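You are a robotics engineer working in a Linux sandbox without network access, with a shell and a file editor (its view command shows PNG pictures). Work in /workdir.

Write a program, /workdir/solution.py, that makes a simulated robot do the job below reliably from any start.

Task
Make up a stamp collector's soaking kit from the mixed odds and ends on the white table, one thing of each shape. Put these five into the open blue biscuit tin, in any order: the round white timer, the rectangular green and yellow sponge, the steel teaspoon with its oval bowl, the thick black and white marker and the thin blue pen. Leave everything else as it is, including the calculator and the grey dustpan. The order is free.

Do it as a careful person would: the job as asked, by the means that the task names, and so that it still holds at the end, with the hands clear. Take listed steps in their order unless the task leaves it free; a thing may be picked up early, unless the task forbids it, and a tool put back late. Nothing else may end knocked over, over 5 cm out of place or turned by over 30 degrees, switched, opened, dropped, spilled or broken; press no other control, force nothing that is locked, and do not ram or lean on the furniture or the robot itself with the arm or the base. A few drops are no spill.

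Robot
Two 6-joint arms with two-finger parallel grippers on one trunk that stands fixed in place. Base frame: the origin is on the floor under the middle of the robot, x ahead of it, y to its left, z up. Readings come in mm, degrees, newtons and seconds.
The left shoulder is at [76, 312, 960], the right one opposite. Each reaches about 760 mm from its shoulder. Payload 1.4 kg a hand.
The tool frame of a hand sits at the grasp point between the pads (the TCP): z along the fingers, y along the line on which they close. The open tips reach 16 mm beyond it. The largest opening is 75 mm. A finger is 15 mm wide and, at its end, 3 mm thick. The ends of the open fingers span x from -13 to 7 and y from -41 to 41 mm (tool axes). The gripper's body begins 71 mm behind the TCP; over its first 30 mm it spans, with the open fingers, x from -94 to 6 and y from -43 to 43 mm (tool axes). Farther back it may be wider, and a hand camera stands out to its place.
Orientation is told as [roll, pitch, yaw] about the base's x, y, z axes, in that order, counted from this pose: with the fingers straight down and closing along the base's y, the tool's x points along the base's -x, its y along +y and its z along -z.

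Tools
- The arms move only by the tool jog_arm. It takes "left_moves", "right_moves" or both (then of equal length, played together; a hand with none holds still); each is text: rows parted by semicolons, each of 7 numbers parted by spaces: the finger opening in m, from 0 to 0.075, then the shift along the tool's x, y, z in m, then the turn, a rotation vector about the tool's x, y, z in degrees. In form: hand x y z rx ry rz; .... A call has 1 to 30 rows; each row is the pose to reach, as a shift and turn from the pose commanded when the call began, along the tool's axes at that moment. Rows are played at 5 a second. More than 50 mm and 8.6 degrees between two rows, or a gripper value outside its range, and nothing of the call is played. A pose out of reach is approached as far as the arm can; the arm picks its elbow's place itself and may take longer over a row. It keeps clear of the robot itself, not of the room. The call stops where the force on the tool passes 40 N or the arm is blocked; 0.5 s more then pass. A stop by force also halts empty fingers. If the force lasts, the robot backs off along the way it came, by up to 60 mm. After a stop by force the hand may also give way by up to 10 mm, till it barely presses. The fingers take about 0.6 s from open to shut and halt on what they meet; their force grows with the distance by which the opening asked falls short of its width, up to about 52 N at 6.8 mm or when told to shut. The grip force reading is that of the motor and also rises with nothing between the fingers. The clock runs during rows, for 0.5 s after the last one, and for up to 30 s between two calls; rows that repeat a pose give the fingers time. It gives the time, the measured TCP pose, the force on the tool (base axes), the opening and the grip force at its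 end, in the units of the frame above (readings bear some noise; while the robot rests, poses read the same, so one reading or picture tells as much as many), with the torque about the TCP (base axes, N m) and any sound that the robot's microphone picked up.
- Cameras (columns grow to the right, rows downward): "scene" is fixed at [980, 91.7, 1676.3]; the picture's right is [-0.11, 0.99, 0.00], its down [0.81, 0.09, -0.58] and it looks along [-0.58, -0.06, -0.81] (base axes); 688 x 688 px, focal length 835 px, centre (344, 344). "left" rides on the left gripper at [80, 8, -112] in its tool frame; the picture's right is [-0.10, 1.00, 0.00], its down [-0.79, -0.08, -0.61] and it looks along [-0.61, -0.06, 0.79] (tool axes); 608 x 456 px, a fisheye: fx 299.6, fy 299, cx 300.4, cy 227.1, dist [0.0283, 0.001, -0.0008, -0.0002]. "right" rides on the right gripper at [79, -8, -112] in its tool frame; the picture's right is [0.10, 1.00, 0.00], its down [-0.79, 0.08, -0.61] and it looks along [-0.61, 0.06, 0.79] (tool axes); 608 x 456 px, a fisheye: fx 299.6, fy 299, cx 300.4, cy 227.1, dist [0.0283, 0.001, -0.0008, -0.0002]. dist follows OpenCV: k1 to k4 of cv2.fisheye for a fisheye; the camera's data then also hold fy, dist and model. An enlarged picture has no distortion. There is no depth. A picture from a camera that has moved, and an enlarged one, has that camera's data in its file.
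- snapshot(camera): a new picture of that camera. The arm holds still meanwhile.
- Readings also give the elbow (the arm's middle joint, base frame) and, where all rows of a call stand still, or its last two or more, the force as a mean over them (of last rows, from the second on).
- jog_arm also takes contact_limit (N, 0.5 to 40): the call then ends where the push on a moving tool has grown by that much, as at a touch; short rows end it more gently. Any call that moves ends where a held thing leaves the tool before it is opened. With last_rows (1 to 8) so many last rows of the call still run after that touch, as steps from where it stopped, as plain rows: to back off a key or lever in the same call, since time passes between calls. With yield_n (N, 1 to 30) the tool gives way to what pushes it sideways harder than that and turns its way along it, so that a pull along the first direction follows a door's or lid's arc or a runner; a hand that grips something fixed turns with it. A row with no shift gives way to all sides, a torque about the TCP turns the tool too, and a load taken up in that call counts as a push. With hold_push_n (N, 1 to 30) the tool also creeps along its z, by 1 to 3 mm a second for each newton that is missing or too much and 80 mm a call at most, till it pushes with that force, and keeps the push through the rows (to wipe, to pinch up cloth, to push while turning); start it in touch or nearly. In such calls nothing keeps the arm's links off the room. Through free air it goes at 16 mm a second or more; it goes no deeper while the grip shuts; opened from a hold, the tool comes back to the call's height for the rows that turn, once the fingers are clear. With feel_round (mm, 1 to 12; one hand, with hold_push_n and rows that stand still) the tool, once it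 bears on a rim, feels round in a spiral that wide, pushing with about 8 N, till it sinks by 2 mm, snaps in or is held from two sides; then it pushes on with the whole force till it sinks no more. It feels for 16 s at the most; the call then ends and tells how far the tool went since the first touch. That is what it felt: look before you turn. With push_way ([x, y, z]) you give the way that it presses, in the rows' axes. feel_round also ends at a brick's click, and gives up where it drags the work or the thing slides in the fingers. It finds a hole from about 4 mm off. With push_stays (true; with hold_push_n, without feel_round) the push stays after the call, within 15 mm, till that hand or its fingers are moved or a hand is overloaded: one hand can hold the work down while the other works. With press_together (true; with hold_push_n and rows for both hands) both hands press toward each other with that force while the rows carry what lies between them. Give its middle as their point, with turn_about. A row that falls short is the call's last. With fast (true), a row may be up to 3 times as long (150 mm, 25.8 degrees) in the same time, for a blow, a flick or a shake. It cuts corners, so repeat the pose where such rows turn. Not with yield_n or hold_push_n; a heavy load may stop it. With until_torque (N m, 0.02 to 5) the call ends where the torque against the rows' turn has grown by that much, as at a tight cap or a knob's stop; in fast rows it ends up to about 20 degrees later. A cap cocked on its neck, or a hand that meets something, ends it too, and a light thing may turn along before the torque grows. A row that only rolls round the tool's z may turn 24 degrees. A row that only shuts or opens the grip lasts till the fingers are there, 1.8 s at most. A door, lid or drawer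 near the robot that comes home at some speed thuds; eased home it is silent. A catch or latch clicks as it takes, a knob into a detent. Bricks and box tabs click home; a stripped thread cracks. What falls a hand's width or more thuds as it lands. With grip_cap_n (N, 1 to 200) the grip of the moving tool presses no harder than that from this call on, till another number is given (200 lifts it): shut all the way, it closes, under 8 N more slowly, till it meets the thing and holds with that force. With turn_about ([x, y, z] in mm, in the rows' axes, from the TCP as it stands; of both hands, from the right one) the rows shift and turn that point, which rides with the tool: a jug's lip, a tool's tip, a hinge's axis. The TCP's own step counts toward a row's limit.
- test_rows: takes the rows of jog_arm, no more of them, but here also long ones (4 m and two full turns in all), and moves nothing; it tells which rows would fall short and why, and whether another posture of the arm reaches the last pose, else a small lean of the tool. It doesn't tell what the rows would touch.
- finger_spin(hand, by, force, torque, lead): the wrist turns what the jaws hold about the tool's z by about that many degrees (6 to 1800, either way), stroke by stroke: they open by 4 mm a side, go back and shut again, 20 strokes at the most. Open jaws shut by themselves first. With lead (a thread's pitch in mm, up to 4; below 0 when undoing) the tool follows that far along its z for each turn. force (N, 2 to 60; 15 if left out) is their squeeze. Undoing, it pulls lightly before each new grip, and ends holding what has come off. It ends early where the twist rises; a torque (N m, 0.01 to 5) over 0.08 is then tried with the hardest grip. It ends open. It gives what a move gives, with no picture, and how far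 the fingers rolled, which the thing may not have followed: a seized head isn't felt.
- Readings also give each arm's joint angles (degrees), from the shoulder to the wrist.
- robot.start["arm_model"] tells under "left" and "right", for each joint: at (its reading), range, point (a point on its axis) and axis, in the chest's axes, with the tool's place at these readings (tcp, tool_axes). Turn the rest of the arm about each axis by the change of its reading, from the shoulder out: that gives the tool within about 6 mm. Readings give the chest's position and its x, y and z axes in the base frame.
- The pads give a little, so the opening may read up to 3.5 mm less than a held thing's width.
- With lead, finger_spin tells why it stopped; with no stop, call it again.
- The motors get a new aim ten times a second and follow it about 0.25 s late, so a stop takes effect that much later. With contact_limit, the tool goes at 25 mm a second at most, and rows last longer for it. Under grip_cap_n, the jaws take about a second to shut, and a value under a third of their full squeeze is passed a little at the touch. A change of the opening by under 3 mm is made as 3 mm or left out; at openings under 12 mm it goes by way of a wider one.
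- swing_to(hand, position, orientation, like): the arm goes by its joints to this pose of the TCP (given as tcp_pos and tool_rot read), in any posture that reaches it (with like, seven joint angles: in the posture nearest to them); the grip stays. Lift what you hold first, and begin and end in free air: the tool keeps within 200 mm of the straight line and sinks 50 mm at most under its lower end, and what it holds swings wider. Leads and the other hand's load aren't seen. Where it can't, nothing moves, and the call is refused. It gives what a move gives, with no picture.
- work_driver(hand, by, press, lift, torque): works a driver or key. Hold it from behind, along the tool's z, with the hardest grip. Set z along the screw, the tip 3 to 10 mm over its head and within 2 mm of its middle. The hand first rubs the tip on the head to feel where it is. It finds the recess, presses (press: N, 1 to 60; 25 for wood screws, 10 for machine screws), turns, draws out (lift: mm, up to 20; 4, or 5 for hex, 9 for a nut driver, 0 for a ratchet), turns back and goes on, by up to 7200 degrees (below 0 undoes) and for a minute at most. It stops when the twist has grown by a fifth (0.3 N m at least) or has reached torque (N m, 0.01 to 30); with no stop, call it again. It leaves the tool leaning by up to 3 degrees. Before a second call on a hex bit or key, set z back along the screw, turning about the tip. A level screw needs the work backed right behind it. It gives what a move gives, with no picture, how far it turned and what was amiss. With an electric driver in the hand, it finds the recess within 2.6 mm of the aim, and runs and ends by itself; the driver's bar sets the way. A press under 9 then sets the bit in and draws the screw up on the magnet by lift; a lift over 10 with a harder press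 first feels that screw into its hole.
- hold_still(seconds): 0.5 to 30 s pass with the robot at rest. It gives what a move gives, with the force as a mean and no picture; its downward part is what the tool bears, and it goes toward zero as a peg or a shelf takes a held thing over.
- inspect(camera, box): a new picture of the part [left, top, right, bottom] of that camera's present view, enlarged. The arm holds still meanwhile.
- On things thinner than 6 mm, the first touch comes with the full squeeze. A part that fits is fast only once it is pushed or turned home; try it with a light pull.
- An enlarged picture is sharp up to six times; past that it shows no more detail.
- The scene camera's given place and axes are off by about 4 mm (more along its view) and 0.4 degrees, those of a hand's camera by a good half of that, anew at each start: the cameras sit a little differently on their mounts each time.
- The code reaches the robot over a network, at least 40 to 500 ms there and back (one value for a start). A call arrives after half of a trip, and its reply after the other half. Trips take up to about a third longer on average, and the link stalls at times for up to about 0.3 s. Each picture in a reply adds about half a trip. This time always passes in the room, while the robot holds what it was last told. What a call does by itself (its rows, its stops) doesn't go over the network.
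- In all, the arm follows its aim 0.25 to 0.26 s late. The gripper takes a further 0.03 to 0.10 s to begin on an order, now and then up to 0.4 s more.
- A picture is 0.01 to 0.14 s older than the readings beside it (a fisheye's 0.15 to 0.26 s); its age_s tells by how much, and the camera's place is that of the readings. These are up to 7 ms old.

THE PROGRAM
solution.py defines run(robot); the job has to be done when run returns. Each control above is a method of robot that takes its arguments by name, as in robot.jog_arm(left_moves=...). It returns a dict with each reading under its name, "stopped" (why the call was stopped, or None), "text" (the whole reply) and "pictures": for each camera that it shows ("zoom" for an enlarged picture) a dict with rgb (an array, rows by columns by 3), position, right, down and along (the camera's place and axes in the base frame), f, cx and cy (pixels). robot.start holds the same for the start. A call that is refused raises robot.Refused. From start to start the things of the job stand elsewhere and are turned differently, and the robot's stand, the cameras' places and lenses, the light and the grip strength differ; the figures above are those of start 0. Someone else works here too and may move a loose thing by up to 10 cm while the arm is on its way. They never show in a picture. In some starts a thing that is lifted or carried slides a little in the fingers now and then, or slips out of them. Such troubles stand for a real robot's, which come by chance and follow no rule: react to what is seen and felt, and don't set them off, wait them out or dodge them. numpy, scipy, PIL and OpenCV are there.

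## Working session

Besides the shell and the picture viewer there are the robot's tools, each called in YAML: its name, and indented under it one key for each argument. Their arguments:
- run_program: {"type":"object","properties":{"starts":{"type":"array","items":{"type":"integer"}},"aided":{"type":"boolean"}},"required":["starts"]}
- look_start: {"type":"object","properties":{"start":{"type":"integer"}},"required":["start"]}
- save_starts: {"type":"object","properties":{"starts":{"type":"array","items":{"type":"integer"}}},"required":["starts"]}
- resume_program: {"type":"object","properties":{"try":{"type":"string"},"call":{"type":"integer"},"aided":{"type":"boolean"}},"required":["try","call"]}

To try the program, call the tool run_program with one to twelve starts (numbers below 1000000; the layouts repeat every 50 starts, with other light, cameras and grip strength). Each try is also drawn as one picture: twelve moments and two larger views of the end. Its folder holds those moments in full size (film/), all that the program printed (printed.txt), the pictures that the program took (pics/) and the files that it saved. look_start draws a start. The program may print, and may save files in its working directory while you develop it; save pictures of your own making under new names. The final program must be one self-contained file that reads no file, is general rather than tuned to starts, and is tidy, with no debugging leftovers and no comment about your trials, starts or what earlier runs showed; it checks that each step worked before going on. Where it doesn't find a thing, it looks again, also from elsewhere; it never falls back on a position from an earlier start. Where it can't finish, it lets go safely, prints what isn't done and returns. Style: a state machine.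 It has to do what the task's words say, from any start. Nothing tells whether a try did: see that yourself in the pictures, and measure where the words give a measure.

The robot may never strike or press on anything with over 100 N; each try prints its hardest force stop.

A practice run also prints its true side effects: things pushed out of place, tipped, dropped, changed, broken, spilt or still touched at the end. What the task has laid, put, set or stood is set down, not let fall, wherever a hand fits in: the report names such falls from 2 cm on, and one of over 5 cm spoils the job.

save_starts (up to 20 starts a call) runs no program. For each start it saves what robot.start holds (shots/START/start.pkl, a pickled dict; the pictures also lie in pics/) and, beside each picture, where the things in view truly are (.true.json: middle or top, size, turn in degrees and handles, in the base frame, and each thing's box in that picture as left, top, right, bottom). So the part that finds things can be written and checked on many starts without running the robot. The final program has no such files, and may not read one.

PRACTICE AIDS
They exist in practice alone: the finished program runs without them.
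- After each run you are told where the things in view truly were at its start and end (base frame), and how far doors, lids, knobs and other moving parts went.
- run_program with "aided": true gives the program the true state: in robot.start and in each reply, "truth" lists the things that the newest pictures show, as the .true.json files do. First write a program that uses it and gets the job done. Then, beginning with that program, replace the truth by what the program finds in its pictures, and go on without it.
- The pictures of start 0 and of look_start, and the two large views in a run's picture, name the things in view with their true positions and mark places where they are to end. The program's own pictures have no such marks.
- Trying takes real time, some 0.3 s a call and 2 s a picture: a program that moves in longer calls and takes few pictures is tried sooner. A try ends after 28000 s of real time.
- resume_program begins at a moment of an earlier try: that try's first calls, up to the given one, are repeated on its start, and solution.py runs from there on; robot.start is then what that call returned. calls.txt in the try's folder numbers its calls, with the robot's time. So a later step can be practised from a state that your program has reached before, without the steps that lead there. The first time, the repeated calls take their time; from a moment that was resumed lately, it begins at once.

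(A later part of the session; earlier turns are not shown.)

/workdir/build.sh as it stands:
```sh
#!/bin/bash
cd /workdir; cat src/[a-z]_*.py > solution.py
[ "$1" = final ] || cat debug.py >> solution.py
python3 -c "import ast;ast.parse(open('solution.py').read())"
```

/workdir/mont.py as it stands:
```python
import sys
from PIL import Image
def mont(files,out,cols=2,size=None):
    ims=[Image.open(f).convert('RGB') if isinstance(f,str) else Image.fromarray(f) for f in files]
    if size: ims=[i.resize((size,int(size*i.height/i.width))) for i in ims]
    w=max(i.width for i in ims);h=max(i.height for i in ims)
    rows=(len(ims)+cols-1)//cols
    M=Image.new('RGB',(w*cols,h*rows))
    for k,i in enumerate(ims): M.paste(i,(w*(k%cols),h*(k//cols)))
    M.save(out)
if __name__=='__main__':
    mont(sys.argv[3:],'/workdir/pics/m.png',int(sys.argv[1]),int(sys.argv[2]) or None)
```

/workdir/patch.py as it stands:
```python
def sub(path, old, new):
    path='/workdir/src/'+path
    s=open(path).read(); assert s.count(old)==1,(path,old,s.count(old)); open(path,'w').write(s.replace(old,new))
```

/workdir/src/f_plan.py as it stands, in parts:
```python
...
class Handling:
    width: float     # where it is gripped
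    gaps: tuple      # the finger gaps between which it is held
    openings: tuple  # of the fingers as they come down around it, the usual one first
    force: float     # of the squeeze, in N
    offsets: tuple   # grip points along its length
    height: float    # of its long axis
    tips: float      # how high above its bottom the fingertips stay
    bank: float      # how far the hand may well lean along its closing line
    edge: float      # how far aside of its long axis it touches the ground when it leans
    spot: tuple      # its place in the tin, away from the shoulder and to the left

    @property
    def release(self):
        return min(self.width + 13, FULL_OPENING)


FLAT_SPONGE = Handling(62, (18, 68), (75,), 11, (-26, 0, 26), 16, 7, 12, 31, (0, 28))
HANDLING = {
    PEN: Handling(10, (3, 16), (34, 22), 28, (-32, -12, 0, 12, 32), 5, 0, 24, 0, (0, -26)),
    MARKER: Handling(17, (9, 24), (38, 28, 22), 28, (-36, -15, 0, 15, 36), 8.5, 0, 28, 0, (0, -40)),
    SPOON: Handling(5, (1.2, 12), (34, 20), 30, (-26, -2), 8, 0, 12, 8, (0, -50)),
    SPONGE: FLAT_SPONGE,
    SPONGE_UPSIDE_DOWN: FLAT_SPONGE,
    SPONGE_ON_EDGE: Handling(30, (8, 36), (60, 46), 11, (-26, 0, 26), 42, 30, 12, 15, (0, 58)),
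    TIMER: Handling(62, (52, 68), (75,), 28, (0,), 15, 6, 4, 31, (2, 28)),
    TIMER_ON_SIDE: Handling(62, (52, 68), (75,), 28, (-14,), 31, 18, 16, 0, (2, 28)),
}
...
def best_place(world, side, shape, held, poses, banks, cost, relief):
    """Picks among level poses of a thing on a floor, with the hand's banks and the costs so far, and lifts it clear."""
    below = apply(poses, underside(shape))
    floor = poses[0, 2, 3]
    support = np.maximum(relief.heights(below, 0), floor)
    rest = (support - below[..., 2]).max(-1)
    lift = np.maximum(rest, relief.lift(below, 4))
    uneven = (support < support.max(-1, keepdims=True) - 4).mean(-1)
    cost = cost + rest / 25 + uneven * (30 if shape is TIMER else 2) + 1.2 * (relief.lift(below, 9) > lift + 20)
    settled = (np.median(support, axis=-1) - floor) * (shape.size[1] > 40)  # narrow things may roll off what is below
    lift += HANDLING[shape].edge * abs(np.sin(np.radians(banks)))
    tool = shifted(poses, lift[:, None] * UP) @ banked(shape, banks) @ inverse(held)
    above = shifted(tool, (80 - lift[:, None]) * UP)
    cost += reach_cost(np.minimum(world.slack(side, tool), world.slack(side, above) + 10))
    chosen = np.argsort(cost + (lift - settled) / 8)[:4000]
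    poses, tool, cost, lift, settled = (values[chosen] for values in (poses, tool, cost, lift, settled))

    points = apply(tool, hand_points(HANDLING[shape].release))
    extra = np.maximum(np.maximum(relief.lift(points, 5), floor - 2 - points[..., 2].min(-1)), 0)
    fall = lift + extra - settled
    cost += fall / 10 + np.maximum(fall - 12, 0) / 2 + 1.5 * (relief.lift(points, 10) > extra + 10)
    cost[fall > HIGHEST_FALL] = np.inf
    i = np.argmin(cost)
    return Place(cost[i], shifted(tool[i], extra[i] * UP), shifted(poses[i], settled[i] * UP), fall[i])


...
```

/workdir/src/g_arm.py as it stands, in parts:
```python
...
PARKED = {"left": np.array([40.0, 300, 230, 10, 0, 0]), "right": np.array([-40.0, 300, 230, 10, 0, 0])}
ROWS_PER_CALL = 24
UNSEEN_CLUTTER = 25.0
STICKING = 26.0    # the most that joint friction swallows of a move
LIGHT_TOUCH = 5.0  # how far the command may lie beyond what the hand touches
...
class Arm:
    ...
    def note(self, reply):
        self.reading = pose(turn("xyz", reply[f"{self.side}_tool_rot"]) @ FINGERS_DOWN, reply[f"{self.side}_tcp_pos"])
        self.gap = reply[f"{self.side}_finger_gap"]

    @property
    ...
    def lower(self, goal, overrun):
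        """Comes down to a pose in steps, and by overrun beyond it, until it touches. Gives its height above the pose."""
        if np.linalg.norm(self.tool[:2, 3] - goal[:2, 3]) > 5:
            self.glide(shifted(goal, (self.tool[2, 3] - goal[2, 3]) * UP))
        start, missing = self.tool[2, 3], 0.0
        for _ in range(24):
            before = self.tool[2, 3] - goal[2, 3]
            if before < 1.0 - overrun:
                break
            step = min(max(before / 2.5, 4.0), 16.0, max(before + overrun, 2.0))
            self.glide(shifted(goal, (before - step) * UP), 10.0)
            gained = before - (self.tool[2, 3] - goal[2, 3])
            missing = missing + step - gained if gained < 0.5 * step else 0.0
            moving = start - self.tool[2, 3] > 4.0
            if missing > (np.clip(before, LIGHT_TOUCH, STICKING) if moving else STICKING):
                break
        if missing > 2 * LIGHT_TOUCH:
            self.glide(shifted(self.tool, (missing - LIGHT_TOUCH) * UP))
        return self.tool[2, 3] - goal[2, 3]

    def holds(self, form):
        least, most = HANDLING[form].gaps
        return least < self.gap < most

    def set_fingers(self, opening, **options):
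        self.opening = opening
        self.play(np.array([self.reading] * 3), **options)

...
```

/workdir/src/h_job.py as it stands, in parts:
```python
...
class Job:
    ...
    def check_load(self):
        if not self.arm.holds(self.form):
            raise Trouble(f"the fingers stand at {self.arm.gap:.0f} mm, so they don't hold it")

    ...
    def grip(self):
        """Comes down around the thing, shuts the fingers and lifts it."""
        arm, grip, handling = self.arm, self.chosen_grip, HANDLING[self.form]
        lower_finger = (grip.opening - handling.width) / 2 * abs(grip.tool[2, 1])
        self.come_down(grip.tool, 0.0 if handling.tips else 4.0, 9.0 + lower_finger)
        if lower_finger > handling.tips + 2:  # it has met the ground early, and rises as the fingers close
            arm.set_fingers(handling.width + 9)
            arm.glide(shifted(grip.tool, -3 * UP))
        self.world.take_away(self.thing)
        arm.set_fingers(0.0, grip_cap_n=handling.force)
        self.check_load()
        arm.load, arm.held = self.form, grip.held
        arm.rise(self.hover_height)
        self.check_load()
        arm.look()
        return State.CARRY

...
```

```bash
cd /workdir && r=015_start59; awk '/grip sponge/{p=1} /\[173\]/{p=0} p' runs/$r/out.txt | sed 's/ err \[[^]]*\]//; s/  */ /g; s/ rot \[[^]]*\]//; s/TRUE.*//' | cut -c1-190 | grep -v "fingers 75.0"
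```

```text
 grip sponge left cost 2.0 RELAY xyz [592. 126. 782.] post [ 16. -25. -73.] slack 23 bank 8 open 75
[114] APPROACH sponge
 look#19 left +bisc0.63/0.8 +spon1.00/1.0 +mark0.92/0.4 +dust0.87/0.5 
[116] AIM sponge
 lower 7/0 15/11 1/5 2/4 7/4 1/2 -> left 0.7 lat(tool) [-0.1 -0.5 -0.1] F [-6.0, 1.4, 0.4]
 look#20 left +bisc0.54/0.5 +spon0.95/0.9 +time1.00/0.3 +mark0.83/0.5 +dust0.86/0.4 
 look#21 left +bisc0.53/0.5 +spon0.95/0.9 +time1.00/0.3 +mark0.86/0.5 +dust0.88/0.4 
[125] GRIP sponge
 lower 7/13 12/10 9/5 4/4 -> left -0.1 lat(tool) [-0.1 -1.4 -0.3] F [-7.6, 1.7, 1.3]
 fingers 0.0 -> 31.6 force 6.4 moved [ 3.4 -1.2 2.7]
 held [0. 0. 0. 0. 0. 0.] match 0.43 shown 0.85 n 11 gap 26.0
 look#22 left +bisc0.69/0.5 +mark0.90/0.5 +dust0.89/0.4 
[133] CARRY sponge
 held [0. 0. 0. 0. 0. 0.] match 0.41 shown 0.84 n 11 gap 26.0
 look#23 left +bisc0.87/0.3 +time0.97/1.0 +mark0.58/0.7 +dust0.93/0.4 
 place cost 0.3 fall 0 RELAY xyz [460. -41. 774.] post [17. 23. 53.] slack 35
[137] SET_DOWN sponge
 lower -1/0 7/11 3/8 2/7 4/6 0/5 1/5 1/4 -2/-7 -> left 11.1 lat(tool) [-1.6 -1.5 0.9] F [-0.7, -0.2, 5.9]
 fingers 75 -> 75.0 force 0.0 moved [ -9.8 7.8 -15. ]
[150] VERIFY sponge
 reloc sponge FORM(np.int64(94), np.int64(30), np.int64(64)) [475. -34. 747.] was [466. -41. 750.] 0.65/0.8 zoom
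 look#24 left -spon0.20/0.9 +time0.98/0.5 +dust0.84/0.4 +spon*0.73/0.8 -spon*0.24/0.7 
[152] CHOOSE sponge
 grip sponge right cost 0.7 TIN xyz [470. -36. 796.] post [ 38. -13. -16.] slack 167 bank -0 open 60
[154] APPROACH sponge
 reloc sponge FORM(np.int64(94), np.int64(30), np.int64(64)) [465. -25. 748.] was [474. -34. 749.] 0.95/0.8 
 look#25 right +bisc0.95/0.8 +spon*0.95/0.8 +time0.96/1.0 +mark0.58/0.6 +dust0.82/0.7 
 look#26 right +bisc0.93/0.8 +spon*0.95/0.9 +time0.95/0.4 +mark0.61/0.8 +dust0.79/0.8 
[158] AIM sponge
 lower 1/4 3/4 0/4 3/4 6/4 -> left -2.4 lat(tool) [ 0.9 0.4 -0.8] F [0.7, 0.1, 1.9]
 look#27 right +bisc0.94/0.7 +spon*0.92/1.0 +time0.84/0.4 +mark0.62/0.7 +dust0.79/0.8 
[164] GRIP sponge
 lower 15/16 10/10 6/6 6/4 5/3 -> left -1.5 lat(tool) [ 1.6 -0.7 -1.3] F [-2.6, -0.8, 1.4]
 fingers 0.0 -> 23.2 force 7.0 moved [1.9 1.5 0.6]
 held [ 0. 0.8 -0.1 0.4 -0.5 -0.8] match 0.97 shown 0.69 n 15 gap 22.9
 look#28 right +bisc0.93/1.0 +time0.94/1.0 +dust0.99/0.3 
```

```bash
cd /workdir && python3 mont.py 4 480 $(for i in 19 20 21 22 23 24 25 26 27 30 50 52; do printf "runs/015_start59/look%03d.jpg " $i; done)
```

```text
(no output)
```

View /workdir/pics/m.png

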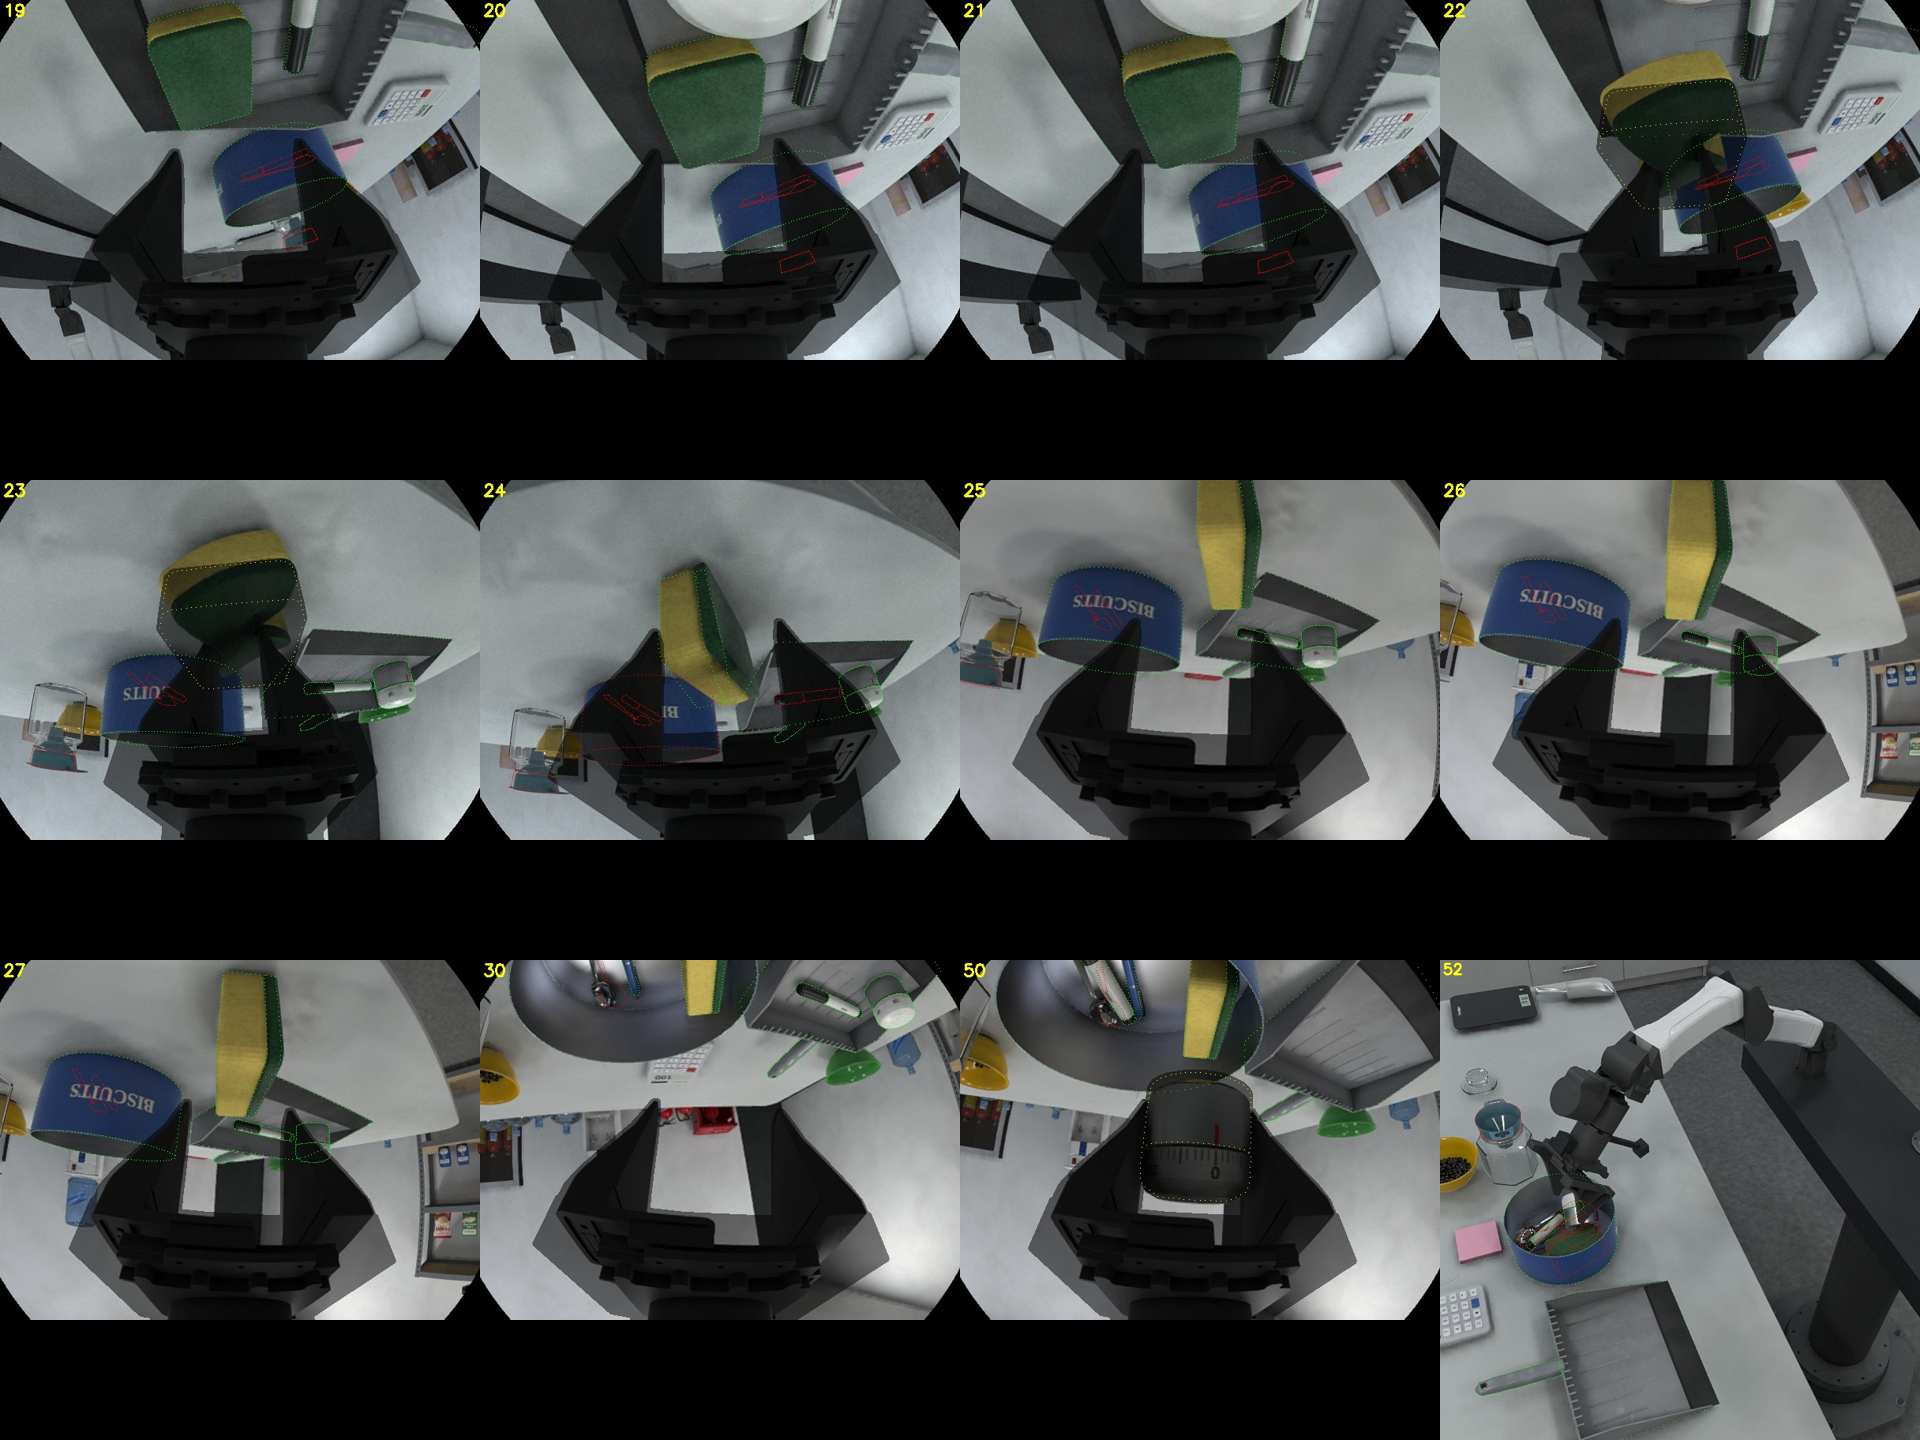

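```bash
cd /workdir && for r in runs/01[45]_start*; do awk '/GRIP sponge/{p=1} p&&/fingers 0.0/{printf "%s/%s ", $4, $6} p&&/held/{printf "(%s) ", $NF; p=0}' $r/out.txt; echo -n "| "; done; echo; grep -h "fingers [1-9]" runs/01[45]_start*/out.txt | awk '{print $6}' | sort -n | uniq -c | tail -12; python3 - <<'EOF'
from patch import sub
sub('f_plan.py','''    force: float     # of the squeeze, in N
''','''    shut: float      # the opening asked for in the grip
''')
sub('f_plan.py','Handling(62, (18, 68), (75,), 11,','Handling(62, (44, 68), (75,), 46,')
sub('f_plan.py','Handling(10, (3, 16), (34, 22), 28,','Handling(10, (3, 16), (34, 22), 0,')
sub('f_plan.py','(38, 28, 22), 28,','(38, 28, 22), 0,')
sub('f_plan.py','(34, 20), 30,','(34, 20), 0,')
sub('f_plan.py','Handling(30, (8, 36), (60, 46), 11,','Handling(30, (18, 36), (60, 46), 20,')
sub('f_plan.py','TIMER: Handling(62, (52, 68), (75,), 28,','TIMER: Handling(62, (52, 68), (75,), 0,')
sub('f_plan.py','TIMER_ON_SIDE: Handling(62, (52, 68), (75,), 28,','TIMER_ON_SIDE: Handling(62, (52, 68), (75,), 0,')
sub('h_job.py','arm.set_fingers(0.0, grip_cap_n=handling.force)','arm.set_fingers(handling.shut, grip_cap_n=GRIP_FORCE)')
sub('g_arm.py','ROWS_PER_CALL = 24\n','ROWS_PER_CALL = 24\nGRIP_FORCE, LEAST_SQUEEZE = 32.0, 1.0  # in N\n')
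sub('g_arm.py','''        self.gap = reply[f"{self.side}_finger_gap"]
''','''        self.gap, self.squeeze = reply[f"{self.side}_finger_gap"], reply[f"{self.side}_finger_force"]
''')
sub('g_arm.py','return least < self.gap < most','return least < self.gap < most and self.squeeze > LEAST_SQUEEZE')
sub('h_job.py','''f"the fingers stand at {self.arm.gap:.0f} mm, so they don't hold it"''','''f"not held: the fingers stand at {self.arm.gap:.0f} mm with {self.arm.squeeze:.0f} N"''')
sub('f_plan.py','''    settled = (np.median(support, axis=-1) - floor) * (shape.size[1] > 40)  # narrow things may roll off what is below
''','''    settled = np.percentile(support, 30, axis=-1) - floor
    settled *= shape.size[1] > 40  # narrow things may roll off what is below them
''')
sub('g_arm.py','''            missing = missing + step - gained if gained < 0.5 * step else 0.0
''','''            missing = missing + step - max(gained, 0.0) if gained < 0.5 * step else 0.0
''')
sub('g_arm.py','np.clip(before, LIGHT_TOUCH, STICKING)','np.clip(2 * before, LIGHT_TOUCH, STICKING)')
EOF
W='w.form[SPONGE]=SPONGE_ON_EDGE' python3 test_plan.py 9 14 > /tmp/a.txt & W='w.form[SPONGE]=SPONGE_ON_EDGE' python3 test_plan.py 2 20 > /tmp/b.txt; wait; cat /tmp/a.txt /tmp/b.txt
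```

```text
44.9/6.8 (42.1) 42.8/7.3 (39.1) | 37.0/6.4 (32.6) 44.2/6.6 (43.3) | 46.3/6.2 (43.4) 44.2/6.8 (41.3) | 39.4/6.8 (36.7) | 36.1/7.1 (32.8) | 43.7/7.2 (41.0) 43.7/7.4 (43.5) | 35.0/7.1 (29.4) 44.4/7.0 (41.6) | 46.7/6.3 (42.6) 44.2/6.9 (44.2) | 37.5/7.8 (34.7) | 40.5/6.8 (37.4) 42.2/6.9 (39.4) | 38.6/7.0 (38.6) | 39.6/6.8 (38.9) 46.2/6.4 (43.3) | 41.2/6.4 (38.3) 45.8/7.0 (43.0) | 37.2/7.3 (37.2) 44.5/7.0 (41.8) | 37.2/6.7 (31.7) 43.4/7.3 (43.4) | 31.6/6.4 (26.0) 23.2/7.0 (22.9) | 36.1/7.2 (33.0) | 40.0/6.7 (42.5) | 44.3/6.6 (42.0) 44.3/6.7 (41.4) | 43.4/7.5 (43.2) | 
    151 0.0
    150 0.1
     32 0.2
      2 0.4
 9 r638 | tea R3>2 f1(6,-34,0)b-5 | pen R1>2 f1(2,-10,0)b-10 | spo L3 R1>2 f5(-2,54,0)b12 | mar L4 R1>3 f12(-2,-38,0)b-11 | tim L0 R1>30 f20(6,-26,0)b-2 31s
14 r616 | tea R1>2 f1(-2,-42,0)b-8 | pen R0>1 f0(-2,-14,0)b0 | spo L2 R1>2 f3(-2,54,0)b12 | mar L4 R1>3 f12(-2,-34,0)b0 | tim L0 R1>27 f18(18,-26,0)b-2 28s
 2 r559 | tea R0>1 f1(-2,-42,0)b-5 | pen R0>1 f0(-2,-18,0)b-10 | spo L0 R0>1 f2(-2,54,0)b8 | mar L2 R0>3 f12(-2,-38,0)b0 | tim L0 R0>26 f17(14,-34,0)b0 27s
20 r684 | tea R2>8 f12(-14,-6,0)b0 | pen R1>5 f3(10,-38,0)b-24 | spo L3 R2>4 f12(-2,42,0)b12 | mar L5 R1>8 f10(2,-34,0)b-20 | tim L0 R1>42 f36(-14,-26,0)b-4 31s
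```

```bash
cd /workdir && python3 - <<'EOF'
from patch import sub
sub('f_plan.py','Handling(62, (44, 68), (75,), 46,','Handling(62, (47, 68), (75,), 49,')
EOF
./build.sh
```

```text
(no output)
```

run_program:
  starts: [59,61,70,71,72,73,74,75,76,77,78,79]
  aided: true

```text
start 59: the program ran to its end; ended at 525 s after 352 calls; force stops 0; side effects: none; picture: runs/016_start59/film.png
truly, at the start (base frame, mm): kitchen timer middle [608.0, 230.0, 771.0], turned -90.0 degrees; biscuit tin top [668.0, -100.0, 754.0], turned -90.0 degrees; sponge middle [591.0, 125.0, 770.0]; marker pen middle [668.0, 170.0, 763.0], turned -90.0 degrees; teaspoon middle [519.0, -69.0, 757.0], turned 99.0 degrees; pen middle [526.0, -354.0, 755.0], turned 115.0 degrees
truly, at the end (base frame, mm): kitchen timer middle [661.0, -75.0, 803.0], turned -75.0 degrees; biscuit tin top [667.0, -100.0, 754.0], turned -90.0 degrees; sponge middle [654.0, -78.0, 770.0]; marker pen middle [669.0, -129.0, 763.0], turned -158.0 degrees; teaspoon middle [680.0, -145.0, 761.0], turned 15.0 degrees; pen middle [672.0, -113.0, 759.0], turned -158.0 degrees
truly, parts that move: dial turns from 0 (shut) to 355 (open) degrees: 0 at the start, 0 to 0 on the way, 0 at the end
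grip, sponge: the left arm was stopped: stopped in row 2 (left hand): the held thing left the tool; the commanded pose is now the measured one
grip, sponge: the left arm was stopped: stopped in row 1 (left hand): the held thing left the tool; the commanded pose is now the measured one
grip, sponge: the right arm was stopped: stopped in row 1 (right hand): the held thing left the tool; the commanded pose is now the measured one
All five things are in the tin.

start 61: the program ran to its end; ended at 369 s after 257 calls; force stops 0; side effects: none; picture: runs/016_start61/film.png
truly, at the start (base frame, mm): kitchen timer middle [500.0, 180.0, 771.0], turned -90.0 degrees; biscuit tin top [529.0, -249.0, 754.0], turned 110.0 degrees; sponge middle [483.0, 75.0, 770.0]; marker pen middle [560.0, 120.0, 763.0], turned -90.0 degrees; teaspoon middle [449.0, -42.0, 757.0], turned 178.0 degrees; pen middle [460.0, -451.0, 755.0], turned -176.0 degrees; dial middle [500.0, 180.0, 802.0], turned to 0.0 degrees (shut 0.0, open 355.0); dustpan middle [578.0, 120.0, 782.0], turned 180.0 degrees; biscuit tin middle [529.0, -249.0, 792.0], turned 110.0 degrees
truly, at the end (base frame, mm): kitchen timer middle [537.0, -217.0, 803.0], turned -132.0 degrees; biscuit tin top [531.0, -246.0, 754.0], turned 109.0 degrees; sponge middle [534.0, -217.0, 770.0]; marker pen middle [534.0, -278.0, 764.0], turned -1.0 degrees; teaspoon middle [533.0, -299.0, 761.0], turned -178.0 degrees; pen middle [533.0, -262.0, 758.0], turned -179.0 degrees; dial middle [537.0, -217.0, 833.0], turned to 0.0 degrees (shut 0.0, open 355.0); biscuit tin middle [531.0, -246.0, 792.0], turned 109.0 degrees
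truly, parts that move: dial turns from 0 (shut) to 355 (open) degrees: 0 at the start, 0 to 0 on the way, 0 at the end
grip, sponge: the right arm was stopped: stopped in row 2 (right hand): the held thing left the tool; the commanded pose is now the measured one
grip, sponge: the right arm was stopped: stopped in row 3 (right hand): the held thing left the tool; the commanded pose is now the measured one
All five things are in the tin.

start 70: the program ran to its end; ended at 730 s after 491 calls; force stops 0; side effects: marker on the floor; sponge was dropped, not set down; sponge was let fall 10 cm into its place; picture: runs/016_start70/film.png
truly, at the start (base frame, mm): kitchen timer middle [618.0, 230.0, 771.0], turned -90.0 degrees; biscuit tin top [705.0, -91.0, 754.0], turned -96.0 degrees; sponge middle [601.0, 125.0, 770.0]; marker pen middle [678.0, 170.0, 763.0], turned -90.0 degrees; teaspoon middle [469.0, -99.0, 757.0], turned -59.0 degrees; pen middle [520.0, -268.0, 755.0], turned 13.0 degrees
truly, at the end (base frame, mm): kitchen timer middle [677.0, -88.0, 804.0], turned -82.0 degrees; sponge middle [679.0, -84.0, 771.0]; marker pen middle [303.0, 81.0, 8.0], turned -146.0 degrees; teaspoon middle [709.0, -116.0, 761.0], turned 39.0 degrees; pen middle [724.0, -138.0, 760.0], turned 28.0 degrees
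truly, parts that move: dial turns from 0 (shut) to 355 (open) degrees: 0 at the start, 0 to 0 on the way, 0 at the end
approach, teaspoon: not where it was
grip, sponge: the left arm was stopped: stopped in row 1 (left hand): the held thing left the tool; the commanded pose is now the measured one
grip, sponge: the left arm was stopped: stopped in row 1 (left hand): the held thing left the tool; the commanded pose is now the measured one
grip, sponge: the left arm was stopped: stopped in row 2 (left hand): the held thing left the tool; the commanded pose is now the measured one
grip, sponge: not held: the fingers stand at 49 mm with 0 N
grip, marker: the left arm was stopped: stopped in row 2 (left hand): the held thing left the tool; the commanded pose is now the measured one
approach, marker: not where it was
search, marker: not found
grip, sponge: the right arm was stopped: stopped in row 2 (right hand): the held thing left the tool; the commanded pose is now the measured one
search, marker: not found
Not in the tin: marker

start 71: the program ran to its end; ended at 502 s after 372 calls; force stops 0; side effects: sponge was dropped, not set down; sponge was let fall 13 cm into its place; picture: runs/016_start71/film.png
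truly, at the start (base frame, mm): kitchen timer middle [490.0, 183.0, 771.0], turned -90.0 degrees; biscuit tin top [550.0, -147.0, 754.0], turned -90.0 degrees; sponge middle [473.0, 78.0, 770.0]; marker pen middle [550.0, 123.0, 763.0], turned -90.0 degrees; teaspoon middle [393.0, -175.0, 757.0], turned -94.0 degrees; pen middle [483.0, -390.0, 755.0], turned 119.0 degrees; biscuit tin middle [550.0, -147.0, 792.0], turned -90.0 degrees; dial middle [490.0, 183.0, 802.0], turned to 0.0 degrees (shut 0.0, open 355.0); funnel middle [677.0, -320.0, 856.0], turned -90.0 degrees
truly, at the end (base frame, mm): kitchen timer middle [553.0, -124.0, 771.0], turned -97.0 degrees; biscuit tin top [555.0, -154.0, 754.0], turned -91.0 degrees; sponge middle [497.0, 59.0, 770.0]; marker pen middle [575.0, -180.0, 762.0], turned -164.0 degrees; teaspoon middle [575.0, -201.0, 761.0], turned -157.0 degrees; pen middle [560.0, -163.0, 759.0], turned -161.0 degrees
truly, parts that move: dial turns from 0 (shut) to 355 (open) degrees: 0 at the start, 0 to 0 on the way, 0 at the end
grip, sponge: the right arm was stopped: stopped in row 1 (right hand): the held thing left the tool; the commanded pose is now the measured one
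grip, sponge: the right arm was stopped: stopped in row 2 (right hand): the held thing left the tool; the commanded pose is now the measured one
grip, sponge: the right arm was stopped: stopped in row 1 (right hand): the held thing left the tool; the commanded pose is now the measured one
grip, sponge: the right arm was stopped: stopped in row 2 (right hand): the held thing left the tool; the commanded pose is now the measured one
grip, sponge: the right arm was stopped: stopped in row 2 (right hand): the held thing left the tool; the commanded pose is now the measured one
grip, sponge: the right arm was stopped: stopped in row 1 (right hand): the held thing left the tool; the commanded pose is now the measured one
grip, sponge: the right arm was stopped: stopped in row 2 (right hand): the held thing left the tool; the commanded pose is now the measured one
grip, sponge: the right arm was stopped: stopped in row 1 (right hand): the held thing left the tool; the commanded pose is now the measured one
Not in the tin: sponge

start 72: the program ran to its end; ended at 612 s after 416 calls; force stops 0; side effects: sponge was dropped, not set down; sponge was let fall 12 cm into its place; picture: runs/016_start72/film.png
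truly, at the start (base frame, mm): kitchen timer middle [540.0, 190.0, 771.0], turned -90.0 degrees; biscuit tin top [582.0, -130.0, 754.0], turned -101.0 degrees; sponge middle [523.0, 85.0, 770.0]; marker pen middle [600.0, 130.0, 763.0], turned -90.0 degrees; teaspoon middle [396.0, -155.0, 757.0], turned -55.0 degrees; pen middle [541.0, -364.0, 755.0], turned -68.0 degrees; biscuit tin middle [582.0, -130.0, 792.0], turned -101.0 degrees; dial middle [540.0, 190.0, 802.0], turned to 0.0 degrees (shut 0.0, open 355.0)
truly, at the end (base frame, mm): kitchen timer middle [571.0, -105.0, 771.0], turned -6.0 degrees; biscuit tin top [583.0, -135.0, 754.0], turned -101.0 degrees; sponge middle [542.0, 93.0, 770.0]; marker pen middle [593.0, -191.0, 764.0], turned -169.0 degrees; teaspoon middle [575.0, -166.0, 761.0], turned 6.0 degrees; pen middle [584.0, -142.0, 758.0], turned 17.0 degrees
truly, parts that move: dial turns from 0 (shut) to 355 (open) degrees: 0 at the start, 0 to 0 on the way, 0 at the end
grip, sponge: the left arm was stopped: stopped in row 2 (left hand): the held thing left the tool; the commanded pose is now the measured one
grip, sponge: the left arm was stopped: stopped in row 2 (left hand): the held thing left the tool; the commanded pose is now the measured one
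grip, sponge: the left arm was stopped: stopped in row 1 (left hand): the held thing left the tool; the commanded pose is now the measured one
grip, sponge: the left arm was stopped: stopped in row 1 (left hand): the held thing left the tool; the commanded pose is now the measured one
grip, sponge: the left arm was stopped: stopped in row 2 (left hand): the held thing left the tool; the commanded pose is now the measured one
grip, sponge: the left arm was stopped: stopped in row 1 (left hand): the held thing left the tool; the commanded pose is now the measured one
grip, sponge: the left arm was stopped: stopped in row 2 (left hand): the held thing left the tool; the commanded pose is now the measured one
grip, sponge: the left arm was stopped: stopped in row 1 (left hand): the held thing left the tool; the commanded pose is now the measured one
Not in the tin: sponge

start 73: the program ran to its end; ended at 549 s after 407 calls; force stops 0; side effects: sponge was dropped, not set down; sponge was let fall 11 cm into its place; picture: runs/016_start73/film.png
truly, at the start (base frame, mm): kitchen timer middle [590.0, 154.0, 771.0], turned -90.0 degrees; biscuit tin top [644.0, -164.0, 754.0], turned 12.0 degrees; sponge middle [573.0, 49.0, 770.0]; marker pen middle [650.0, 94.0, 763.0], turned -90.0 degrees; teaspoon middle [452.0, -242.0, 757.0], turned 96.0 degrees; pen middle [454.0, -459.0, 755.0], turned -23.0 degrees; biscuit tin middle [644.0, -164.0, 792.0], turned 12.0 degrees
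truly, at the end (base frame, mm): kitchen timer middle [634.0, -126.0, 771.0], turned -84.0 degrees; biscuit tin top [644.0, -161.0, 754.0], turned 13.0 degrees; sponge middle [459.0, -16.0, 766.0]; marker pen middle [646.0, -185.0, 763.0], turned -159.0 degrees; teaspoon middle [657.0, -203.0, 761.0], turned 14.0 degrees; pen middle [647.0, -166.0, 759.0], turned 23.0 degrees
truly, parts that move: dial turns from 0 (shut) to 355 (open) degrees: 0 at the start, 0 to 0.1 on the way, 0.1 at the end
grip, sponge: the left arm was stopped: stopped in row 1 (left hand): the held thing left the tool; the commanded pose is now the measured one
grip, sponge: the left arm was stopped: stopped in row 2 (left hand): the held thing left the tool; the commanded pose is now the measured one
grip, sponge: the right arm was stopped: stopped in row 2 (right hand): the held thing left the tool; the commanded pose is now the measured one
grip, sponge: the right arm was stopped: stopped in row 2 (right hand): the held thing left the tool; the commanded pose is now the measured one
grip, sponge: the right arm was stopped: stopped in row 1 (right hand): the held thing left the tool; the commanded pose is now the measured one
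grip, sponge: the right arm was stopped: stopped in row 2 (right hand): the held thing left the tool; the commanded pose is now the measured one
grip, sponge: the right arm was stopped: stopped in row 2 (right hand): the held thing left the tool; the commanded pose is now the measured one
grip, sponge: the right arm was stopped: stopped in row 2 (right hand): the held thing left the tool; the commanded pose is now the measured one
Not in the tin: sponge

start 74: the program ran to its end; ended at 567 s after 409 calls; force stops 0; side effects: sponge was dropped, not set down; sponge was let fall 13 cm into its place; picture: runs/016_start74/film.png
truly, at the start (base frame, mm): kitchen timer middle [540.0, 182.0, 771.0], turned -90.0 degrees; biscuit tin top [600.0, -148.0, 754.0], turned -90.0 degrees; sponge middle [523.0, 77.0, 770.0]; marker pen middle [600.0, 122.0, 763.0], turned -90.0 degrees; teaspoon middle [403.0, -236.0, 757.0], turned 19.0 degrees; pen middle [443.0, -364.0, 755.0], turned 135.0 degrees; dial middle [540.0, 182.0, 802.0], turned to 0.0 degrees (shut 0.0, open 355.0); biscuit tin middle [600.0, -148.0, 792.0], turned -90.0 degrees; dustpan middle [618.0, 122.0, 782.0], turned 180.0 degrees
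truly, at the end (base frame, mm): kitchen timer middle [602.0, -104.0, 771.0], turned -65.0 degrees; sponge middle [473.0, 49.0, 772.0]; marker pen middle [600.0, -152.0, 763.0], turned -164.0 degrees; teaspoon middle [591.0, -181.0, 761.0], turned 16.0 degrees; pen middle [604.0, -193.0, 759.0], turned -169.0 degrees
truly, parts that move: dial turns from 0 (shut) to 355 (open) degrees: 0 at the start, 0 to 0 on the way, 0 at the end
grip, sponge: the right arm was stopped: stopped in row 2 (right hand): the held thing left the tool; the commanded pose is now the measured one
grip, sponge: the right arm was stopped: stopped in row 2 (right hand): the held thing left the tool; the commanded pose is now the measured one
grip, sponge: the right arm was stopped: stopped in row 1 (right hand): the held thing left the tool; the commanded pose is now the measured one
grip, sponge: the right arm was stopped: stopped in row 2 (right hand): the held thing left the tool; the commanded pose is now the measured one
grip, sponge: the right arm was stopped: stopped in row 1 (right hand): the held thing left the tool; the commanded pose is now the measured one
grip, sponge: the right arm was stopped: stopped in row 1 (right hand): the held thing left the tool; the commanded pose is now the measured one
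grip, sponge: the right arm was stopped: stopped in row 2 (right hand): the held thing left the tool; the commanded pose is now the measured one
grip, sponge: the right arm was stopped: stopped in row 1 (right hand): the held thing left the tool; the commanded pose is now the measured one
Not in the tin: sponge

start 75: the program ran to its end; ended at 555 s after 408 calls; force stops 0; side effects: none; picture: runs/016_start75/film.png
truly, at the start (base frame, mm): kitchen timer middle [559.0, 230.0, 771.0], turned -90.0 degrees; biscuit tin top [581.0, -108.0, 754.0], turned -170.0 degrees; sponge middle [542.0, 125.0, 770.0]; marker pen middle [619.0, 170.0, 763.0], turned -90.0 degrees; teaspoon middle [360.0, -161.0, 757.0], turned 146.0 degrees; pen middle [465.0, -328.0, 755.0], turned -84.0 degrees; biscuit tin middle [581.0, -108.0, 792.0], turned -170.0 degrees; dial middle [559.0, 230.0, 802.0], turned to 0.0 degrees (shut 0.0, open 355.0); funnel middle [677.0, -320.0, 856.0], turned -90.0 degrees
truly, at the end (base frame, mm): kitchen timer middle [573.0, -86.0, 803.0], turned -87.0 degrees; biscuit tin top [581.0, -108.0, 754.0], turned -170.0 degrees; sponge middle [574.0, -84.0, 770.0]; marker pen middle [589.0, -139.0, 767.0], turned -166.0 degrees; teaspoon middle [600.0, -152.0, 761.0], turned -161.0 degrees; pen middle [580.0, -132.0, 759.0], turned 15.0 degrees
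truly, parts that move: dial turns from 0 (shut) to 355 (open) degrees: 0 at the start, 0 to 0 on the way, 0 at the end
grip, sponge: the left arm was stopped: stopped in row 2 (left hand): the held thing left the tool; the commanded pose is now the measured one
grip, sponge: the left arm was stopped: stopped in row 1 (left hand): the held thing left the tool; the commanded pose is now the measured one
grip, sponge: the right arm was stopped: stopped in row 1 (right hand): the held thing left the tool; the commanded pose is now the measured one
grip, sponge: the right arm was stopped: stopped in row 1 (right hand): the held thing left the tool; the commanded pose is now the measured one
grip, sponge: the right arm was stopped: stopped in row 2 (right hand): the held thing left the tool; the commanded pose is now the measured one
All five things are in the tin.

start 76: the program ran to its end; ended at 432 s after 337 calls; force stops 1, the hardest at 40 N; side effects: none; picture: runs/016_start76/film.png
truly, at the start (base frame, mm): kitchen timer middle [535.0, 180.0, 771.0], turned -90.0 degrees; biscuit tin top [564.0, -164.0, 754.0], turned -89.0 degrees; sponge middle [518.0, 75.0, 770.0]; marker pen middle [595.0, 120.0, 763.0], turned -90.0 degrees; teaspoon middle [354.0, -150.0, 757.0], turned 115.0 degrees; pen middle [384.0, -303.0, 755.0], turned 100.0 degrees; biscuit tin middle [564.0, -164.0, 792.0], turned -89.0 degrees; dial middle [535.0, 180.0, 802.0], turned to 0.0 degrees (shut 0.0, open 355.0)
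truly, at the end (base frame, mm): kitchen timer middle [565.0, -143.0, 803.0], turned -109.0 degrees; biscuit tin top [566.0, -165.0, 754.0], turned -89.0 degrees; sponge middle [555.0, -145.0, 770.0]; marker pen middle [573.0, -194.0, 765.0], turned -172.0 degrees; teaspoon middle [579.0, -212.0, 761.0], turned -169.0 degrees; pen middle [567.0, -181.0, 759.0], turned -169.0 degrees; funnel middle [677.0, -370.0, 856.0], turned -90.0 degrees
truly, parts that move: dial turns from 0 (shut) to 355 (open) degrees: 0 at the start, 0 to 0 on the way, 0 at the end
grip, teaspoon: the right arm was stopped: stopped in row 2 (right hand): the force on the tool passed its limit at 40 N (the readings are from after the stop); the commanded pose is now the measured one
grip, sponge: the right arm was stopped: stopped in row 2 (right hand): the held thing left the tool; the commanded pose is now the measured one
grip, sponge: the right arm was stopped: stopped in row 2 (right hand): the held thing left the tool; the commanded pose is now the measured one
grip, sponge: the right arm was stopped: stopped in row 2 (right hand): the held thing left the tool; the commanded pose is now the measured one
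All five things are in the tin.

start 77: the program ran to its end; ended at 716 s after 438 calls; force stops 0; side effects: sponge on the floor; sponge was dropped, not set down; sponge was let fall 84 cm into its place; picture: runs/016_start77/film.png
truly, at the start (base frame, mm): kitchen timer middle [520.0, 230.0, 771.0], turned -90.0 degrees; biscuit tin top [603.0, -79.0, 754.0], turned -172.0 degrees; sponge middle [503.0, 125.0, 770.0]; marker pen middle [580.0, 170.0, 763.0], turned -90.0 degrees; teaspoon middle [433.0, -88.0, 757.0], turned -77.0 degrees; pen middle [384.0, -309.0, 755.0], turned 52.0 degrees; dial middle [520.0, 230.0, 802.0], turned to 0.0 degrees (shut 0.0, open 355.0); biscuit tin middle [603.0, -79.0, 792.0], turned -172.0 degrees
truly, at the end (base frame, mm): kitchen timer middle [604.0, -49.0, 771.0], turned -68.0 degrees; sponge middle [282.0, -51.0, 33.0]; marker pen middle [608.0, -104.0, 763.0], turned -170.0 degrees; teaspoon middle [621.0, -120.0, 761.0], turned -162.0 degrees; pen middle [606.0, -91.0, 758.0], turned 9.0 degrees
truly, parts that move: dial turns from 0 (shut) to 355 (open) degrees: 0 at the start, 0 to 0 on the way, 0 at the end
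grip, sponge: the left arm was stopped: stopped in row 1 (left hand): the held thing left the tool; the commanded pose is now the measured one
grip, sponge: the left arm was stopped: stopped in row 2 (left hand): the held thing left the tool; the commanded pose is now the measured one
grip, sponge: the right arm was stopped: stopped in row 2 (right hand): the held thing left the tool; the commanded pose is now the measured one
grip, sponge: the right arm was stopped: stopped in row 1 (right hand): the held thing left the tool; the commanded pose is now the measured one
grip, sponge: the right arm was stopped: stopped in row 2 (right hand): the held thing left the tool; the commanded pose is now the measured one
grip, sponge: the right arm was stopped: stopped in row 1 (right hand): the held thing left the tool; the commanded pose is now the measured one
search, sponge: not found
Not in the tin: sponge

start 78: the program ran to its end; ended at 654 s after 438 calls; force stops 0; side effects: sponge was dropped, not set down; sponge was let fall 12 cm into its place; picture: runs/016_start78/film.png
truly, at the start (base frame, mm): kitchen timer middle [536.0, 230.0, 771.0], turned -90.0 degrees; biscuit tin top [564.0, -99.0, 754.0], turned 27.0 degrees; sponge middle [519.0, 125.0, 770.0]; marker pen middle [596.0, 170.0, 763.0], turned -90.0 degrees; teaspoon middle [338.0, -99.0, 757.0], turned 71.0 degrees; pen middle [386.0, -367.0, 755.0], turned 107.0 degrees; biscuit tin middle [564.0, -99.0, 792.0], turned 27.0 degrees; dial middle [536.0, 230.0, 802.0], turned to 0.0 degrees (shut 0.0, open 355.0)
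truly, at the end (base frame, mm): kitchen timer middle [557.0, -77.0, 771.0], turned -36.0 degrees; sponge middle [339.0, -82.0, 766.0]; marker pen middle [581.0, -129.0, 763.0], turned -153.0 degrees; teaspoon middle [583.0, -148.0, 761.0], turned 19.0 degrees; pen middle [568.0, -120.0, 760.0], turned -155.0 degrees
truly, parts that move: dial turns from 0 (shut) to 355 (open) degrees: 0 at the start, 0 to 0 on the way, 0 at the end
grip, sponge: the left arm was stopped: stopped in row 2 (left hand): the held thing left the tool; the commanded pose is now the measured one
grip, sponge: the left arm was stopped: stopped in row 2 (left hand): the held thing left the tool; the commanded pose is now the measured one
grip, sponge: the right arm was stopped: stopped in row 2 (right hand): the held thing left the tool; the commanded pose is now the measured one
grip, sponge: the right arm was stopped: stopped in row 2 (right hand): the held thing left the tool; the commanded pose is now the measured one
grip, sponge: the right arm was stopped: stopped in row 2 (right hand): the held thing left the tool; the commanded pose is now the measured one
grip, sponge: the right arm was stopped: stopped in row 1 (right hand): the held thing left the tool; the commanded pose is now the measured one
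grip, sponge: the right arm was stopped: stopped in row 2 (right hand): the held thing left the tool; the commanded pose is now the measured one
grip, sponge: the right arm was stopped: stopped in row 1 (right hand): the held thing left the tool; the commanded pose is now the measured one
Not in the tin: sponge

start 79: the program ran to its end; ended at 542 s after 400 calls; force stops 0; side effects: sponge was dropped, not set down; sponge was let fall 12 cm into its place; picture: runs/016_start79/film.png
truly, at the start (base frame, mm): kitchen timer middle [558.0, 180.0, 771.0], turned -90.0 degrees; biscuit tin top [586.0, -160.0, 754.0], turned -162.0 degrees; sponge middle [541.0, 75.0, 770.0]; marker pen middle [618.0, 120.0, 763.0], turned -90.0 degrees; teaspoon middle [417.0, -271.0, 757.0], turned 94.0 degrees; pen middle [461.0, -412.0, 755.0], turned 13.0 degrees; biscuit tin middle [586.0, -160.0, 792.0], turned -162.0 degrees; dial middle [558.0, 180.0, 802.0], turned to 0.0 degrees (shut 0.0, open 355.0)
truly, at the end (base frame, mm): kitchen timer middle [583.0, -112.0, 771.0], turned -118.0 degrees; sponge middle [538.0, 100.0, 772.0]; marker pen middle [587.0, -160.0, 763.0], turned -165.0 degrees; teaspoon middle [590.0, -199.0, 761.0], turned 14.0 degrees; pen middle [590.0, -177.0, 758.0], turned 15.0 degrees; funnel middle [677.0, -370.0, 856.0], turned -90.0 degrees
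truly, parts that move: dial turns from 0 (shut) to 355 (open) degrees: 0 at the start, 0 to 0.1 on the way, 0.1 at the end
grip, sponge: the left arm was stopped: stopped in row 2 (left hand): the held thing left the tool; the commanded pose is now the measured one
grip, sponge: the left arm was stopped: stopped in row 2 (left hand): the held thing left the tool; the commanded pose is now the measured one
grip, sponge: the left arm was stopped: stopped in row 2 (left hand): the held thing left the tool; the commanded pose is now the measured one
grip, sponge: the left arm was stopped: stopped in row 2 (left hand): the held thing left the tool; the commanded pose is now the measured one
grip, sponge: the left arm was stopped: stopped in row 1 (left hand): the held thing left the tool; the commanded pose is now the measured one
grip, sponge: the left arm was stopped: stopped in row 2 (left hand): the held thing left the tool; the commanded pose is now the measured one
grip, sponge: the left arm was stopped: stopped in row 1 (left hand): the held thing left the tool; the commanded pose is now the measured one
grip, sponge: the left arm was stopped: stopped in row 2 (left hand): the held thing left the tool; the commanded pose is now the measured one
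Not in the tin: sponge
```

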